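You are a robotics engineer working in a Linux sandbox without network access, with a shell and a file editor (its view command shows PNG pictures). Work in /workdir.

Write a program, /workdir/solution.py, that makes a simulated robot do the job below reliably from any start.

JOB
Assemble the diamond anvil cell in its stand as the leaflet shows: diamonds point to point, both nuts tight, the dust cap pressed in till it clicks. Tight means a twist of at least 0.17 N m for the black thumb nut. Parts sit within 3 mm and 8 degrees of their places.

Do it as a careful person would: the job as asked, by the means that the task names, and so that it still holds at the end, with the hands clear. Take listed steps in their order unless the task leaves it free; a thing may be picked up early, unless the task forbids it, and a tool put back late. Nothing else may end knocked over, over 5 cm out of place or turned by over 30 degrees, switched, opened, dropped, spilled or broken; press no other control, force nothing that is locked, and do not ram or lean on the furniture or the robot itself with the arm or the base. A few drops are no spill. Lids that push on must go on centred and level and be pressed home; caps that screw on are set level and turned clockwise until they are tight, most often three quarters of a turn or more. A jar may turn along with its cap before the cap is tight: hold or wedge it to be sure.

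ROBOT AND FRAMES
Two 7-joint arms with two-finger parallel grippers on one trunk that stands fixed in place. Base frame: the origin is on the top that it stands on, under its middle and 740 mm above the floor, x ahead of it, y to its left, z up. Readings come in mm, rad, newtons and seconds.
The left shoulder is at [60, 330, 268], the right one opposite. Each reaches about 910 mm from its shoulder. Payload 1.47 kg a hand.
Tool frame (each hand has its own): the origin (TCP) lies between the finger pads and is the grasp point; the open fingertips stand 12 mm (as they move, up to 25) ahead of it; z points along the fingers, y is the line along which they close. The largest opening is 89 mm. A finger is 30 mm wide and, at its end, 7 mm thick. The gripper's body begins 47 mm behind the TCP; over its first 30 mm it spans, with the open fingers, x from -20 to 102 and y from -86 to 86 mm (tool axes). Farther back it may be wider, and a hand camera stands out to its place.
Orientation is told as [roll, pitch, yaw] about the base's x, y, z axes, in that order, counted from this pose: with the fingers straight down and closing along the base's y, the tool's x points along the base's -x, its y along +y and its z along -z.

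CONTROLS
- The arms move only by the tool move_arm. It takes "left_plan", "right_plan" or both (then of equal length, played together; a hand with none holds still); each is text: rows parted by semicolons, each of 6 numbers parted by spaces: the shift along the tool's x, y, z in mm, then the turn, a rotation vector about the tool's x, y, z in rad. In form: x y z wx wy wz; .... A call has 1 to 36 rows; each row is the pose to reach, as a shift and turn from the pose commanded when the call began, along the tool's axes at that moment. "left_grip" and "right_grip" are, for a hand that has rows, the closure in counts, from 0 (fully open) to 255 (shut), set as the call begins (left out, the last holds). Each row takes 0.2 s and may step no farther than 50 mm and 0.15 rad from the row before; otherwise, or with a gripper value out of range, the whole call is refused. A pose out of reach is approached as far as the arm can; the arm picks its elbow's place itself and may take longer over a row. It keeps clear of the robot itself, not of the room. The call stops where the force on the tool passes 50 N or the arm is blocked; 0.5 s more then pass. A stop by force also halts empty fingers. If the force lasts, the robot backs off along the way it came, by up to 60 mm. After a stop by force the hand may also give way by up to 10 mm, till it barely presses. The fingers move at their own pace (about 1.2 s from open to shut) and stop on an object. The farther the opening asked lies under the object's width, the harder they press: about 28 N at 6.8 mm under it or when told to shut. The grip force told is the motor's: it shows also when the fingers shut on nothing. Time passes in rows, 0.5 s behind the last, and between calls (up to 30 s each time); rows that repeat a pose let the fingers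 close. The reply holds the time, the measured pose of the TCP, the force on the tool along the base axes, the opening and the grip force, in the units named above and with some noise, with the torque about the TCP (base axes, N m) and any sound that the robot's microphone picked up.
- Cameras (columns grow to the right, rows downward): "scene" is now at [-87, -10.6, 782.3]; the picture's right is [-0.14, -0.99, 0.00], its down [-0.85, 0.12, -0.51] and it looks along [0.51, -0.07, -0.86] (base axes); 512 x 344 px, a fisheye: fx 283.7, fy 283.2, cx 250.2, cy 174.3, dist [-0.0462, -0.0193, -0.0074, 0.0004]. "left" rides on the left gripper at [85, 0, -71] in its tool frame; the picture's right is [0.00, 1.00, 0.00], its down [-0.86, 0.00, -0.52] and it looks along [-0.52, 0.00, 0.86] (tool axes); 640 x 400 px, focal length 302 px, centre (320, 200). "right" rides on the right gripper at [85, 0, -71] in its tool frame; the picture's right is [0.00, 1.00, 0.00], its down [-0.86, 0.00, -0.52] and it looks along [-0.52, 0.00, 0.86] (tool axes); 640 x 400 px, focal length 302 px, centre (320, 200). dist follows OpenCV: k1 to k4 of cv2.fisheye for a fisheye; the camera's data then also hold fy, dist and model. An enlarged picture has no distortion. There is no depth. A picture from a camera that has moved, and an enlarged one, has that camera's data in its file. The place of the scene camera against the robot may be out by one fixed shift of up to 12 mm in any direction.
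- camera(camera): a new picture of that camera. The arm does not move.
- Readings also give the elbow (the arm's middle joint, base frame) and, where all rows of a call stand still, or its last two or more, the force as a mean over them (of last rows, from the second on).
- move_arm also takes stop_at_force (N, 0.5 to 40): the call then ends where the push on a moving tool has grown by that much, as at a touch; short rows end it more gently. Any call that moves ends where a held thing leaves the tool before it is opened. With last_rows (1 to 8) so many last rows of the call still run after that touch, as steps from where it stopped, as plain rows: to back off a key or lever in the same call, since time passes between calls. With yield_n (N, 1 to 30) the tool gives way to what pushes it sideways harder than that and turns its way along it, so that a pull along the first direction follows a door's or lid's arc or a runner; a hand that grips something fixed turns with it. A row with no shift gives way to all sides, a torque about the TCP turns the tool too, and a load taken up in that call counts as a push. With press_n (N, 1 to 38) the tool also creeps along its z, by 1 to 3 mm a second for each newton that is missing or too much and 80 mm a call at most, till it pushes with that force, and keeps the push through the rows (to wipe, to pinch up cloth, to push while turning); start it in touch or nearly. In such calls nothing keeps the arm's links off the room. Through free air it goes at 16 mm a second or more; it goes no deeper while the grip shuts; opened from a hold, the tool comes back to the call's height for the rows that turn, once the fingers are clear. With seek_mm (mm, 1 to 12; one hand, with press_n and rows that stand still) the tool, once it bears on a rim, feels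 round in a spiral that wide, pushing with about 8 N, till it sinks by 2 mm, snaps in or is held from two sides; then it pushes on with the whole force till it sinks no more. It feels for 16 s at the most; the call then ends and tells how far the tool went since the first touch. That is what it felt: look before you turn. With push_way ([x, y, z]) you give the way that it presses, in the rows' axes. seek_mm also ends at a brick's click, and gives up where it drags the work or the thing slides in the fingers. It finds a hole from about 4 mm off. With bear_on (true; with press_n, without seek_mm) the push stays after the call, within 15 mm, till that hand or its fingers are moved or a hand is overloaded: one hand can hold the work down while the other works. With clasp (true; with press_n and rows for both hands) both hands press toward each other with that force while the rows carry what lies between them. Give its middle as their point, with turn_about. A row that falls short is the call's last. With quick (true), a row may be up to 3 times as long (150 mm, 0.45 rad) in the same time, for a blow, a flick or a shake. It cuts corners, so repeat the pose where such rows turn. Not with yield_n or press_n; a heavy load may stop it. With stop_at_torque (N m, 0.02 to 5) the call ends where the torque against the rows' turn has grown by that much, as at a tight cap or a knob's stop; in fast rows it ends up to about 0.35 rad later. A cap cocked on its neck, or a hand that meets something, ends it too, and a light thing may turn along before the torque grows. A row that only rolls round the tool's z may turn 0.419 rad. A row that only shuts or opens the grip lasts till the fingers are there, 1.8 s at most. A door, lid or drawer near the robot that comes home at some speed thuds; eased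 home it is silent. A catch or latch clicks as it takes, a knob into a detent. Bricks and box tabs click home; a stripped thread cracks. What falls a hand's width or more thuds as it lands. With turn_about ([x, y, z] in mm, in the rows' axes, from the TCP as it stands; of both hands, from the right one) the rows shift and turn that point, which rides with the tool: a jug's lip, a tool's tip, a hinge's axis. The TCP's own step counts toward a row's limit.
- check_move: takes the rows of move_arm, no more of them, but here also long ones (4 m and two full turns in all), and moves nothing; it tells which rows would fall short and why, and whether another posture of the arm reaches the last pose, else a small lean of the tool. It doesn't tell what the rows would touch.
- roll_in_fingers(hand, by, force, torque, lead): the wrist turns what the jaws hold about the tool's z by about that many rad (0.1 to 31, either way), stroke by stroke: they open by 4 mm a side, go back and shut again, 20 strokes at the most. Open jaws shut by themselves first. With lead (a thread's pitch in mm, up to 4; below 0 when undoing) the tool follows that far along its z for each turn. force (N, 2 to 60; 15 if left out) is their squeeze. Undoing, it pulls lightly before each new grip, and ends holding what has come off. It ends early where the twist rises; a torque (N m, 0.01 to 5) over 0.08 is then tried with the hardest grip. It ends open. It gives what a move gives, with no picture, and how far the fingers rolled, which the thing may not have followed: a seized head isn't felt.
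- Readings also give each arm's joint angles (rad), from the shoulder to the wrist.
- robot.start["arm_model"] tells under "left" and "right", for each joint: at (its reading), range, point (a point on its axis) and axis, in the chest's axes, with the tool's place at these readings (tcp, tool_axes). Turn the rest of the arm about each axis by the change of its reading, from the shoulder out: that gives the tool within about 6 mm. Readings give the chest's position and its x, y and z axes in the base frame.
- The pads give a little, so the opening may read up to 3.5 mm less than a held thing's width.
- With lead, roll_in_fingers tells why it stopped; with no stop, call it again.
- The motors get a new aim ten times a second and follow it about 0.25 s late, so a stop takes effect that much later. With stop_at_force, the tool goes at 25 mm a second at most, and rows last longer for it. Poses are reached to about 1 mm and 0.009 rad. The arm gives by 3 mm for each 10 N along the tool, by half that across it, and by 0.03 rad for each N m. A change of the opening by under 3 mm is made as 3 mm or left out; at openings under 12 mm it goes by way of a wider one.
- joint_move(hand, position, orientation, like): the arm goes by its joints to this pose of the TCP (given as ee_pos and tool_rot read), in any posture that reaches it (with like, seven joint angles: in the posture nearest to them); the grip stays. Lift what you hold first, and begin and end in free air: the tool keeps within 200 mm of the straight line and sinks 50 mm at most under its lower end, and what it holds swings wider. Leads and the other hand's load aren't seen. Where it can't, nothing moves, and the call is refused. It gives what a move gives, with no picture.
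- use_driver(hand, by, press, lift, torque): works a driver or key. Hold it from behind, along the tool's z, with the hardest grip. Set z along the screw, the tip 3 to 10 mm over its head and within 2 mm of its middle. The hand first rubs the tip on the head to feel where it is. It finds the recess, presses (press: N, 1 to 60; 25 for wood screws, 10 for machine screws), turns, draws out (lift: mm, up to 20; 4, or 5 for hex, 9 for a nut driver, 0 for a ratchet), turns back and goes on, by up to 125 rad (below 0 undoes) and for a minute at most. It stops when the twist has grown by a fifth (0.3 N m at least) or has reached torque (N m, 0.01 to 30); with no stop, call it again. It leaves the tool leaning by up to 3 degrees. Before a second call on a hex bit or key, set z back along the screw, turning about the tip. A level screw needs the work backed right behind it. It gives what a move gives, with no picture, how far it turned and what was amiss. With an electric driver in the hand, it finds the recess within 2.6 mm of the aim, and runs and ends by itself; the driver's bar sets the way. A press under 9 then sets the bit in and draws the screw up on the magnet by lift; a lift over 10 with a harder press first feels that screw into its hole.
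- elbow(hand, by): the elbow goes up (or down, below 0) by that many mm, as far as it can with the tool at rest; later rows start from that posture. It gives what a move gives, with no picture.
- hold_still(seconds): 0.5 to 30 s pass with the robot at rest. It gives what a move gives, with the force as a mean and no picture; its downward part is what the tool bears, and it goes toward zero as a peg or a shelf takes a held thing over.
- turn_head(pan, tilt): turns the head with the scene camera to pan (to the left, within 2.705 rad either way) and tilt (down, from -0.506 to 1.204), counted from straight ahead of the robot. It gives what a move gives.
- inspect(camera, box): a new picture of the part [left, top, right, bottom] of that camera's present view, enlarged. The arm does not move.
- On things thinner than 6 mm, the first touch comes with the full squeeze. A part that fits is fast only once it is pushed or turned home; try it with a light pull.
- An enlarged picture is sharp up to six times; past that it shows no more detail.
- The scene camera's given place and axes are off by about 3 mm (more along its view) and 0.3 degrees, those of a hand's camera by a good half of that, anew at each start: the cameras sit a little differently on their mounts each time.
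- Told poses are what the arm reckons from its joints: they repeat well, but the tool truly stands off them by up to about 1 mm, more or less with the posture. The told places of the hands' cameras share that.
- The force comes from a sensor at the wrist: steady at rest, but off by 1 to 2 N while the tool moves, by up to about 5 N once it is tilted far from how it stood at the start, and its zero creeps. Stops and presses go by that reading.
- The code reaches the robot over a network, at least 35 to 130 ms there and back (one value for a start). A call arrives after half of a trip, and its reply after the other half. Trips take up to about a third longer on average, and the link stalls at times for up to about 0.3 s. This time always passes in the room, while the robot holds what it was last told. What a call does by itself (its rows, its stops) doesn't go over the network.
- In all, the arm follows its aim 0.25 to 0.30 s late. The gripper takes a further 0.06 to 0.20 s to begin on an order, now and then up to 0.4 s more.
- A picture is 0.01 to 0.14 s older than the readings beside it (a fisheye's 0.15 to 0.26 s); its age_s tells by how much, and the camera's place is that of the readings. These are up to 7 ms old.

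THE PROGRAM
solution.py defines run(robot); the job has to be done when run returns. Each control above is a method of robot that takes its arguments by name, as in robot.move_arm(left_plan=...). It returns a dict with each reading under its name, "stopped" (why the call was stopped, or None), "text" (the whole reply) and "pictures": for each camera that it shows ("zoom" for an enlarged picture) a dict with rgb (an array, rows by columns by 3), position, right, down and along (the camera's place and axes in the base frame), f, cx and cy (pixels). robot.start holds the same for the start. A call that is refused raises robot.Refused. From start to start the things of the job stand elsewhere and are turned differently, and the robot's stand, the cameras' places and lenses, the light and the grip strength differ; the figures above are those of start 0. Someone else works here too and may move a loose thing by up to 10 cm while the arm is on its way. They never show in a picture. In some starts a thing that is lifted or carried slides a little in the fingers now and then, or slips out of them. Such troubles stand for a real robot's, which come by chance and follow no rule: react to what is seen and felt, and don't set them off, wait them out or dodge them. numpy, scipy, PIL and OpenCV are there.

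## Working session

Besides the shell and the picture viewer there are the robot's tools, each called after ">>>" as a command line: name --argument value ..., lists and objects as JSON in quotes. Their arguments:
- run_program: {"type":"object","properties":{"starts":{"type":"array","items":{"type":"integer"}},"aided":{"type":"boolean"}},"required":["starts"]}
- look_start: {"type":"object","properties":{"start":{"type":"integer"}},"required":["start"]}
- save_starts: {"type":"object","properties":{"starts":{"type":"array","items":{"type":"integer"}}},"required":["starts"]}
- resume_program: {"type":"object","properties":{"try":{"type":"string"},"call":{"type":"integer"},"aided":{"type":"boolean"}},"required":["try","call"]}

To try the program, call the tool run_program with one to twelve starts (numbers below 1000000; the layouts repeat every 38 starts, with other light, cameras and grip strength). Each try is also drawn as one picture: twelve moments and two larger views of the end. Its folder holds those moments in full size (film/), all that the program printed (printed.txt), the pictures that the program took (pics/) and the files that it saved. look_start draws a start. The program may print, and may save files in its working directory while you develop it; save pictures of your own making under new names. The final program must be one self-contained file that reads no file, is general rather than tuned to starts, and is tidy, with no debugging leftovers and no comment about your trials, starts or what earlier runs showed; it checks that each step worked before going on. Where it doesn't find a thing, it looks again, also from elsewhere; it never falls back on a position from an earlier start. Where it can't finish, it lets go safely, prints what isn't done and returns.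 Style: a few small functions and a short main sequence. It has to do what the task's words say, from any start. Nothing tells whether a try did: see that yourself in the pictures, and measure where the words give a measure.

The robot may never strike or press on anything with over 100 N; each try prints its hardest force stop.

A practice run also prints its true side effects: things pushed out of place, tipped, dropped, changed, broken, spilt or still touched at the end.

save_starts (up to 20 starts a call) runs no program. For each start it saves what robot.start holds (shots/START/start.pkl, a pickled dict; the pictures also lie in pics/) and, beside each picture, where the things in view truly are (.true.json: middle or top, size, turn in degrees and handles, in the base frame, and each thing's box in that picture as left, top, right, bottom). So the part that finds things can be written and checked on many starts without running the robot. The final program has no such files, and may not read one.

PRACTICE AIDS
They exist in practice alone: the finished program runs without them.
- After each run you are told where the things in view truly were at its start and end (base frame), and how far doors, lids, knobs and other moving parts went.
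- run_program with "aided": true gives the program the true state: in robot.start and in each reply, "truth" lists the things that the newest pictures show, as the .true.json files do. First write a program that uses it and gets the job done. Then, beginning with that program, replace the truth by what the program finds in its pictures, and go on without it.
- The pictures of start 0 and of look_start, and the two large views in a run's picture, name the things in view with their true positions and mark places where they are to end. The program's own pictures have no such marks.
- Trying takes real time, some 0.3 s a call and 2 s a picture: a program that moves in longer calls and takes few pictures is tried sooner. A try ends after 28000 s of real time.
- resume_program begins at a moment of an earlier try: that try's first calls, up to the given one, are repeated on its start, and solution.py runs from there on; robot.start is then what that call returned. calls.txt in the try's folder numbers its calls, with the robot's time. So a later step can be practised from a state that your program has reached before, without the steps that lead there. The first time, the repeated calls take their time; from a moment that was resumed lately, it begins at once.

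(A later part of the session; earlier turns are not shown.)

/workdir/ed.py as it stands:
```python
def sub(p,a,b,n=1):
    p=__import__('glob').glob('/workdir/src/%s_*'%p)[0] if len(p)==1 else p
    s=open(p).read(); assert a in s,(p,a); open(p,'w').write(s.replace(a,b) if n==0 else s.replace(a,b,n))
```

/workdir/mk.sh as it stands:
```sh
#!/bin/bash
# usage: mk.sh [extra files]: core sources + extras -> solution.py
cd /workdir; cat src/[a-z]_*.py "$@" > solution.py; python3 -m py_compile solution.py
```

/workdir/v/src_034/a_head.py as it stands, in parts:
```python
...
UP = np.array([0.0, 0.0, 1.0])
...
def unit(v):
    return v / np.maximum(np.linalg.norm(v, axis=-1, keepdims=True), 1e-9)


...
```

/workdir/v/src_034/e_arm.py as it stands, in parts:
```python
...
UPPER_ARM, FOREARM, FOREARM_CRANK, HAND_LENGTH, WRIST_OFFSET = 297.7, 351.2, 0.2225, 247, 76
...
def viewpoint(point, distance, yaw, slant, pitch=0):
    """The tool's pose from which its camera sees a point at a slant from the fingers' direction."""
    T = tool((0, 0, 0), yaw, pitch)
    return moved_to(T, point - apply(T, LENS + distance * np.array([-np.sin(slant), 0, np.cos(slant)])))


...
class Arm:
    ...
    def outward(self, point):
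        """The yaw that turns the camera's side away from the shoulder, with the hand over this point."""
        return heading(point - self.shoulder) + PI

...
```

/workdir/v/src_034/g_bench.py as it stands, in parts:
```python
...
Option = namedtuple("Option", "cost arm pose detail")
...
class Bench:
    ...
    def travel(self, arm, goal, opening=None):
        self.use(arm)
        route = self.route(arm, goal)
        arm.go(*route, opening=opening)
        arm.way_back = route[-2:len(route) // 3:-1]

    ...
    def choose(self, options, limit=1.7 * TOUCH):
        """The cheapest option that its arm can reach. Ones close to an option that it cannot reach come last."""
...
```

```bash
cd /workdir && cat src/e_arm.py src/f_ground.py src/g_bench.py
```

```text
# ---------------------------------------------------------------- the arms

LENS = np.array([85.0, 0, -71])
WIDE_OPEN = 88.7
UPPER_ARM, FOREARM, FOREARM_CRANK, HAND_LENGTH, WRIST_OFFSET = 297.7, 351.2, 0.2225, 247, 76
TRUNK_SLANT = (-0.17, 0)
Posture = namedtuple("Posture", "wrist elbow bend easy_yaw")


def tool(at, yaw, pitch=0):
    """A pose of the tool with its fingers down; a positive pitch swings the camera's side up."""
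    return pose(at) @ spin(yaw) @ pose(turn=(0, pitch, 0)) @ FLIP


def viewpoint(point, distance, yaw, slant, pitch=0):
    """The tool's pose from which its camera sees a point at a slant from the fingers' direction."""
    T = tool((0, 0, 0), yaw, pitch)
    return moved_to(T, point - apply(T, LENS + distance * np.array([-np.sin(slant), 0, np.cos(slant)])))


def lean_and_yaw(T):
    """A tool's rotation as a turn about the vertical, followed by a lean (a level rotation vector)."""
    upright = T @ FLIP
    lean = leaning(tilt(upright), heading(upright[:3, 2]))
    return rotvec(lean), heading((inv(lean) @ upright)[:3, 0])


def tip(opening):
    """How far the fingertips stand ahead of the TCP."""
    return np.interp(opening, (0, 12, 26, 33, 47, 61, 75, 89), (24.6, 25.5, 25.5, 24.9, 23.5, 21.2, 17.3, 12.5))


def fingers(opening):
    """Blocks in the tool's frame: two fingertips, two fingers, then their links."""
    return [(0, s * (opening + thick) / 2, wide / 2, thick / 2, tip(opening) - back, tip(opening) - front)
            for wide, thick, front, back in ((30, 7, 0, 12), (30, 13, 11, 42), (32, 26, 42, 62), (38, 40, 62, 90))
            for s in SIDES]


class Arm:
    def __init__(self, robot, name):
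        self.robot, self.name = robot, name
        self.side = 1 if name == "left" else -1
        self.shoulder = np.array([60, 330 * self.side, 268])
        self.mount, self.white, self.load, self.heard_click = np.eye(4), None, None, False
        self.way_back, self.shut = [], False
        self.read(robot.start)
        self.lens = View(robot.start["pictures"][name], self)
        self.lens.told = inv(self.pose) @ self.lens.told

    def read(self, reply):
        self.reply = reply
        turn = Rotation.from_euler("xyz", reply[self.name + "_tool_rot"]).as_rotvec()
        self.aim = self.pose = pose(reply[self.name + "_ee_pos"], turn) @ FLIP
        if self.load and (abs(reply[self.name + "_gripper_width"] - self.opening) > 3 or "left the tool" in reply["text"]):
            self.load = None
        self.opening = reply[self.name + "_gripper_width"]
        self.winding = self.side * reply[self.name + "_joint angles"][6]
        self.heard_click |= "snap" in (reply.get("heard") or "")
        return reply

    @property
    def held(self):
        """What the hand holds, in the base frame: one thing or none."""
        return [Thing(self.load.solid, self.pose @ self.load.pose)] if self.load else []

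    @property
    def stride(self):
        return 20 if self.load else 40

    def outward(self, point):
        """The yaw that turns the camera's side away from the shoulder, with the hand over this point."""
        return heading(point - self.shoulder) + PI

    def off_base(self, T, room):
        """The level shift that brings a pose this far from the axis of the arm's base, if it is nearer."""
        return max(0, room - apart(T[:3, 3], self.shoulder)) * unit((T[:3, 3] - self.shoulder) * (1, 1, 0))

    def above(self, T, by):
        """The pose from which the fingers come down to T: in the plane of their pads, and off the arm's base."""
        way = UP + self.off_base(T, 130) / 28
        return shifted(T, by * unit(way - way @ T[:3, 1] * T[:3, 1]))

    def posture(self, T):
        """The arm with its elbow at the highest: also the wrist's bend, and the yaw in the middle of its range."""
        back = self.shoulder - along(T, -HAND_LENGTH)[:3, 3]
        for _ in range(4):
            aside = unit(back - back @ T[:3, 2] * T[:3, 2])
            wrist = along(T, -HAND_LENGTH)[:3, 3] + WRIST_OFFSET * aside
            span, inward = norm(self.shoulder - wrist), unit(self.shoulder - wrist)
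            rise = np.arccos(min(1, (span ** 2 + FOREARM ** 2 - UPPER_ARM ** 2) / (2 * span * FOREARM)))
            to_elbow, back = (np.cos(a) * inward + np.sin(a) * unit(UP - inward[2] * inward) for a in (rise, rise + FOREARM_CRANK))
        easy_yaw = heading(apply(pose(turn=-lean_and_yaw(T)[0]), -aside)) + PI
        return Posture(wrist, wrist + FOREARM * to_elbow, np.arctan2(back @ aside, -back @ T[:3, 2]), easy_yaw)

    def rows(self, poses):
        rows, last = [], np.zeros(3)
        for T in poses:
            step = inv(self.aim) @ T
            last = min((rotvec(step) + 2 * PI * k * unit(rotvec(step)) for k in (0, 1, -1)), key=lambda v: norm(v - last))
            rows.append(" ".join(f"{v:.4f}" for v in (*step[:3, 3], *last)))
        return {self.name + "_plan": "; ".join(rows)}

    def play(self, poses, opening=None, **options):
        """One call of move_arm. The aim is kept by reckoning, since the pose that is read jitters about it."""
        if opening is not None:
            options[self.name + "_grip"], self.shut = round(255 * (1 - min(opening / WIDE_OPEN, 1))), opening == 0
        trust = max(0.3, 1 - 60 / (60 + norm(poses[-1][:3, 3] - self.aim[:3, 3])))
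        reply = self.read(self.robot.move_arm(**self.rows(poses), **options))
        off = inv(poses[-1]) @ self.pose
        if not reply["stopped"] and "press_n" not in options and norm(off[:3, 3]) < 2.5 and norm(rotvec(off)) < 0.03:
            self.aim = poses[-1] @ pose(trust * off[:3, 3], trust * rotvec(off))
        return reply

    def path(self, goals, stride, turn=0.13):
        """Poses that lead through the goals in short steps, with the wrist kept inside its range."""
        (lean, yaw), at, poses = lean_and_yaw(self.aim), self.aim[:3, 3], []
        yaw += 2 * PI * round((self.winding + self.posture(self.aim).easy_yaw - yaw) / (2 * PI))
        for goal in goals:
            (new_lean, new_yaw), to = lean_and_yaw(goal), goal[:3, 3]
            new_yaw += 2 * PI * round((self.posture(goal).easy_yaw - new_yaw) / (2 * PI))
            n = int(max(norm(to - at) / stride, np.hypot(norm(new_lean - lean), new_yaw - yaw) / turn) + 0.999)
            poses += [pose(at + k * (to - at), lean + k * (new_lean - lean)) @ spin(yaw + k * (new_yaw - yaw)) @ FLIP
                      for k in np.arange(1, n + 1) / n]
            at, lean, yaw = to, new_lean, new_yaw
        return poses or [self.aim]

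    def margins(self, T):
        """How far a pose is from the ends of the joints and from the trunk: 0 at a limit, 1 well inside it."""
        wrist, elbow, bend, easy_yaw = self.posture(T)
        from_trunk = min(apart(p, np.multiply(TRUNK_SLANT, p[2])) for p in np.linspace(elbow, wrist, 5))
        return np.array([(3 - abs(wrap(lean_and_yaw(T)[1] - easy_yaw))) / 0.3, (bend - 0.2) / 0.25, (from_trunk - 125) / 50,
                         (apart(wrist, self.shoulder) - 115) / 40, (apart(wrist, self.shoulder * (1, -1, 1)) - 170) / 40,
                         (640 - norm(wrist - self.shoulder)) / 40])

    def strain(self, T):
        """A cost for leaning the hand and for nearing the arm's limits."""
        margins = self.margins(T)
        return (PI - tilt(T)) ** 2 - 0.03 * margins[0] + 5 * np.maximum(1 - margins, 0).sum() if margins.min() > 0 else np.inf

    def can(self, *goals):
        """Whether the arm gets through these poses with its elbow up, leaving out one row on the way at most."""
        poses = self.path(goals, 40)
        if min(self.margins(T).min() for T in poses) < min(0, self.margins(self.aim).min()) - 0.1:
            return False
        self.raise_elbow()
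        poses = poses[::-1 - len(poses) // 36][::-1]
        short = re.search(r"fall short: rows? (\d+)(,)?", self.robot.check_move(**self.rows(poses))["text"])
        return not short or not short[2] and int(short[1]) < len(poses) - 1

    def sag(self):
        return self.posture(self.pose).elbow[2] - self.reply[self.name + "_elbow"][2]

    def raise_elbow(self):
        if self.sag() > 12:
            self.reply = self.robot.elbow(hand=self.name, by=300)

    def follow(self, poses, opening=None):
        """Play poses, a few at a time while the hand leans, cutting a corner that the arm cannot reach into.

        Tells what hindered the arm, if anything did.
        """
        size, cuts = 36 if all(T[2, 2] < -0.85 for T in poses) else 6, 0
        while poses:
            batch, poses = poses[:size], poses[size:]
            self.raise_elbow()
            if self.play(batch, opening)["stopped"]:
                return self.reply["stopped"]
            if between(self.pose, batch[-1]) > 10:
                cuts, ahead = cuts + 1, batch[np.argmin([between(self.pose, T) for T in batch]):] + poses
                poses = self.path(ahead[min(cuts, len(ahead) - 1):], 45, 0.14)
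            if cuts > 3 or self.sag() > 150:
                return "fell short"

    def go(self, *goals, stride=None, opening=None):
        """Move through free air. Where the arm does not get through, it goes back the way it came."""
        poses = [self.aim, *self.path(goals, stride or self.stride)]
        hindrance = self.follow(poses[1:] + poses[-1:] * 2, opening)
        if hindrance == "fell short":
            reached = np.argmin([between(self.pose, T) for T in poses])
            self.follow(self.path(poses[reached::-1] + (self.way_back if reached < 8 else []), 45, 0.14))
            self.way_back = []
        if hindrance:
            raise Trouble(f"the {self.name} arm {hindrance}")

    def feel(self, goal, force, stride=4):
        """Go toward a pose till something pushes back. Tells whether something did."""
        stop = self.play(self.path([goal], stride, 0.05)[:36], stop_at_force=force)["stopped"]
        if stop and ("left the tool" in stop or "blocked" in stop):
            raise Trouble(f"the {self.name} arm {stop}")
        return bool(stop)

    def grip(self, opening):
        self.play([self.aim], opening)

    def view(self, centre=None, half=None):
        """A picture from the hand's camera: the whole, or an enlarged part that spans half to each side of a point."""
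        if centre is None:
            picture = self.robot.camera(camera=self.name)["pictures"][self.name]
        else:
            ball = apply(inv(self.pose), centre) + half * np.r_[np.eye(3), -np.eye(3)] @ self.lens.camera[:3, :3].T
            pixels = np.clip(self.lens.project(ball), 0, self.lens.rgb.shape[1::-1])
            box = [int(v) for v in (*pixels.min(0), *pixels.max(0))]
            picture = self.robot.inspect(camera=self.name, box=box)["pictures"]["zoom"]
        return View(picture, self).without([Thing(Solid(blocks=fingers(self.opening)[:6]), self.pose)], 0)


# ---------------------------------------------------------------- room for the hand

TOUCH = 30


@lru_cache(None)
def hand_points(opening):
    """Points on the fingers, and points on the rest of the gripper, its camera and the wrist."""
    blocks = fingers(opening) + [(8, 0, 28, 52, -125, -47), (72, 0, 38, 18, -100, -47)]
    wrist = [circle(0, 0, z, 38 if z > -150 else 50)[:, 0] for z in range(-80, -320, -14)]
    return skin(blocks[:4], 3.5), np.concatenate([skin(blocks[4:], 12), *wrist])


class Ground:
    """The heights of some things on a map with cells of 1 mm, also grown sideways by a few margins."""
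    CORNER, SIZE = np.array([-250, -850]), np.array([1100, 1600])

    def __init__(self, things):
        heights = np.zeros(self.SIZE, np.float32)
        for piece in sorted([p for thing in things for p in thing.pieces()], key=lambda p: p[:, 2].max()):
            cv2.fillConvexPoly(heights, cv2.convexHull(np.int32(self.cells(piece)[::-1]).T), piece[:, 2].max())
        self.maps = {margin: cv2.dilate(heights, disc(margin)) for margin in (0, 1, 3, 5, 14)}

    def cells(self, points):
        return tuple(np.clip((points[..., k] - self.CORNER[k] + 0.5).astype(int), 0, self.SIZE[k] - 1) for k in (0, 1))

    def height(self, points, margin=0):
        return self.maps[margin][self.cells(points)]

    def gap(self, points, margin):
        return (points[..., 2] - self.height(points, margin)).min()

    def crowding(self, T, opening):
        """A cost: 0 where the hand has plenty of room, about TOUCH where it might graze something."""
        tips, rest = (apply(T, points) for points in hand_points(round(opening)))
        if self.gap(tips, 0) < -12 or self.gap(rest, 3) < 0:
            return np.inf
        wishes = (tips, 1, 1, 2, TOUCH), (tips, 3, 2, 2, 1.5), (rest, 5, 4, 10, TOUCH), (rest, 14, 15, 10, 1.5)
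        return sum(weight * np.tanh(max(0, wish - self.gap(points, margin)) / scale)
                   for points, margin, wish, scale, weight in wishes)

    def free_spots(self, near, room):
        """Level places with about this much room round them, and their costs."""
        points = grid((290, -80, 0), 330, 2)
        points[..., 2] = heights = self.height(points)
        level = (self.height(points, 3) == heights) & ((heights == 0) | (abs(heights - 8) < 0.1))
        cost = np.maximum(room - 2 * ndimage.distance_transform_edt(level), 0) ** 2 / 60
        cost += norm(points - near, axis=-1) / 300 + TOUCH * (abs(points[..., :2] - (280, -90)) > (130, 230)).any(-1)
        return [(-value, point) for value, point in peaks(-cost, points, 8, 70)]

    def drape(self, views, picture):
        """A grid of points just over the ground, and the mean there of a picture that is made from each view."""
        points = grid((280, -110, 0), 420, 2)
        points[..., 2] = ndimage.grey_opening(self.height(points), 11) + 7
        total = sum(view.covers(points) * view.sample(view.project(points), np.float32(picture(view))) for view in views)
        mean = total / (sum(view.covers(points) for view in views) + 1) / (1 + ((points[..., 0] - 280) / 280) ** 6)
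        return points, ndimage.gaussian_filter(mean, 2)


# ---------------------------------------------------------------- the bench

PARKED = {"left": tool((330, 330, 280), PI), "right": tool((330, -500, 320), PI)}
LOOKOUTS = {"left": [tool((400, 110, 300), PI, 0.2), tool((290, 60, 300), PI), tool((260, 10, 300), PI / 2)],
            "right": [tool((420, -260, 300), PI, 0.2), tool((290, -240, 300), PI), tool((260, -170, 300), -PI / 2)]}
SMALL_PART, TALLEST_PART, TALLEST_THING = 24, 96, 320
Option = namedtuple("Option", "cost arm pose detail")


def alike(A, B, closeness=1):
    return (norm((A - B)[:3], axis=0) < closeness * np.array([0.63, 0.63, 0.245, 40])).all()


class Bench:
    """Both arms, and what is known about the things in front of them."""

    def __init__(self, robot):
        self.arms = [Arm(robot, name) for name in ("left", "right")]
        self.unparked, self.surveys, self.lost = set(self.arms), 0, True
        self.boards, self.scenery, self.loose, self.done, self.fastened = [], [], [], [], []
        self.stand = self.ground = self.step = None
        self.first_views, self.spent_grasps, self.examined = [], [], []

    @property
    def seat(self):
        return self.stand @ self.step.pose

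    @property
    def cell(self):
        return [Thing(STAND, self.stand)] + [Thing(step.solid, self.stand @ step.pose) for step in self.done]

    @property
    def closed(self):
        return any(step.solid is DRILLED for step in self.done)

    def remap(self):
        self.ground = Ground(self.boards + self.scenery + self.cell + self.loose)

    def add(self, part=None):
        self.loose += [part] if part else []
        self.remap()

    def use(self, arm):
        """Park every arm but this one."""
        for other in [a for a in self.arms if a in self.unparked and a is not arm]:
            other.go(*self.route(other, PARKED[other.name]))
            other.way_back = []
        self.unparked = {arm}

    def clearances(self, arm, poses):
        """The least heights of the tool at these poses. A part is carried low, so that it cannot fall far."""
        points = np.concatenate([*hand_points(round(arm.opening)), *([arm.load.box()] if arm.load else hand_points(20))])
        swept = np.array([apply(T, points) - T[2, 3] * UP for T in poses])
        heights, unknown = self.ground.height(swept, 14), SMALL_PART if arm.load and not self.lost else TALLEST_PART
        return (np.maximum(heights * (heights < TALLEST_THING), unknown) - swept[..., 2]).max(1) + 14

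    def route(self, arm, goal):
        """Up, out from between the arms' bases, across and down to a goal, over everything on the way."""
        def way_out(T):
            T = shifted(T, arm.off_base(T, 125))
            return T, shifted(T, (max(0, 260 - T[0, 3]) * (between(arm.aim, goal) > 150), 0, 0))

        if self.ground is None:
            return [goal]
        poses = [way_out(arm.aim)[0], *arm.path([way_out(arm.aim)[1], *way_out(goal)[::-1]], arm.stride)]
        levels = ndimage.maximum_filter1d(self.clearances(arm, poses), 3)
        levels = np.minimum(np.maximum.accumulate(levels), np.maximum.accumulate(levels[::-1])[::-1])
        levels = np.maximum(levels, min(arm.aim[2, 3], goal[2, 3]) if arm.load else [T[2, 3] for T in poses])
        return [moved_to(T, (*T[:2, 3], level)) for T, level in zip(poses, levels)] + [goal]

    def travel(self, arm, goal, opening=None):
        self.use(arm)
        route = self.route(arm, goal)
        arm.go(*route, opening=opening)
        arm.way_back = route[-2:len(route) // 3:-1]

    def options(self, arms, T, opening, cost=0, detail=None):
        """What it costs each of these arms to take a pose."""
        cost += self.ground.crowding(T, opening) if T[2, 2] < -0.19 else np.inf
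        return [Option(cost + arm.strain(T) + 10 * (arm is not arms[0]), arm, T, detail) for arm in arms if cost < np.inf]

    def choose(self, options, limit=1.7 * TOUCH):
        """The cheapest option that its arm can reach. Ones close to an option that it cannot reach come last."""
        options, missed = sorted((o for o in options if o.cost < limit), key=lambda o: o.cost), []
        for closeness, option in product((1, 0.25), options):
            if len(missed) < 200 and not any(o.arm is option.arm and alike(o.pose, option.pose, closeness) for o in missed):
                self.use(option.arm)
                if option.arm.can(*self.route(option.arm, option.arm.above(option.pose, 30)), option.pose):
                    return option
                missed.append(option)
        raise Trouble("there is no room for the hand")

    def nearest_arms(self, point):
        return sorted(self.arms, key=lambda arm: apart(arm.shoulder, point) - 60 * (arm in self.unparked))

    def viewpoints(self, arms, point, earlier):
        """Options for a free sight of a point, at a good angle to an earlier view."""
        for arm, swing, (slant, pitch), distance in product(arms, np.arange(-2.4, 2.5, 0.4),
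                                                            ((0.5, 0), (0.3, -0.3), (0.25, -0.5)), (240, 300)):
            T = viewpoint(point, distance, arm.outward(point) + swing + 0.2 * np.sin(self.surveys), slant, pitch)
            sight = unit(apply(T, LENS) - point)
            hidden = self.ground.gap(point + np.outer(np.arange(14, 200, 2), sight), 1) < 0
            angles = [np.arccos(min(1, sight @ unit(view.camera[:3, 3] - point))) for view in earlier]
            cost = 3 * hidden - pitch + distance / 60 + 6 * sum(abs(a - 0.72) for a in angles) + 10 * (arm is not arms[0])
            yield from self.options([arm], T, WIDE_OPEN, cost + 0.4 * abs(abs(swing) - 0.8))

    def look(self, point, half):
        """Two enlarged views of a point, from different sides."""
        views, arms = [], self.nearest_arms(point)
        for _ in range(2):
            option = self.choose(self.viewpoints(arms, point, views))
            self.travel(option.arm, option.pose, WIDE_OPEN)
            views.append(option.arm.view(point, half))
            views[-1].blockers = [thing for thing in self.boards + self.cell + self.loose if apart(thing.at, point) < 150]
        return views

    def look_round(self):
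        """Views of the whole bench, each time from somewhat other places."""
        views, phase = [], 2.4 * self.surveys
        change = pose((25 * np.cos(phase) - 25, 50 * np.sin(phase), 0), (0, 0, 0.4 * np.sin(2 * phase)))
        self.surveys += 1
        for arm in self.arms:
            for T in LOOKOUTS[arm.name]:
                self.travel(arm, T @ change, WIDE_OPEN)
                views.append(arm.view())
        return views
```

```bash
cd /workdir && export OMP_NUM_THREADS=1 OPENBLAS_NUM_THREADS=1 && python3 - <<'E'
from ed import sub
sub('h','''        bench.travel(arm, bench.choose(Option(-share - way / 600, arm, viewpoint(centre, way, arm.outward(centre) + share * swing, slant), None)
                                       for share, way in product((1, 0.75, 0.5, 0), (distance, 210))).pose)
''','''        options = [Option(-share - way / 600, arm, viewpoint(centre, way, arm.outward(centre) + share * swing, slant), None)
                   for share, way in product((1, 0.75, 0.5, 0), (distance, 210))]
        bench.travel(arm, bench.choose(options).pose)
''')
sub('e','''            to_elbow, back = (np.cos(a) * inward + np.sin(a) * unit(UP - inward[2] * inward) for a in (rise, rise + FOREARM_CRANK))
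''','''            upward = unit(UP - inward[2] * inward)
            to_elbow, back = (np.cos(a) * inward + np.sin(a) * upward for a in (rise, rise + FOREARM_CRANK))
''')
E
./mk.sh devlib.py && awk 'length>126{print FILENAME": "FNR" "length}' src/*.py; python3 smoke.py | tail -2
```

```text
src/d_vision.py: 220 129
src/d_vision.py: 264 127
src/h_survey.py: 42 127
long lines [] 1492
done 13 3 42s
```

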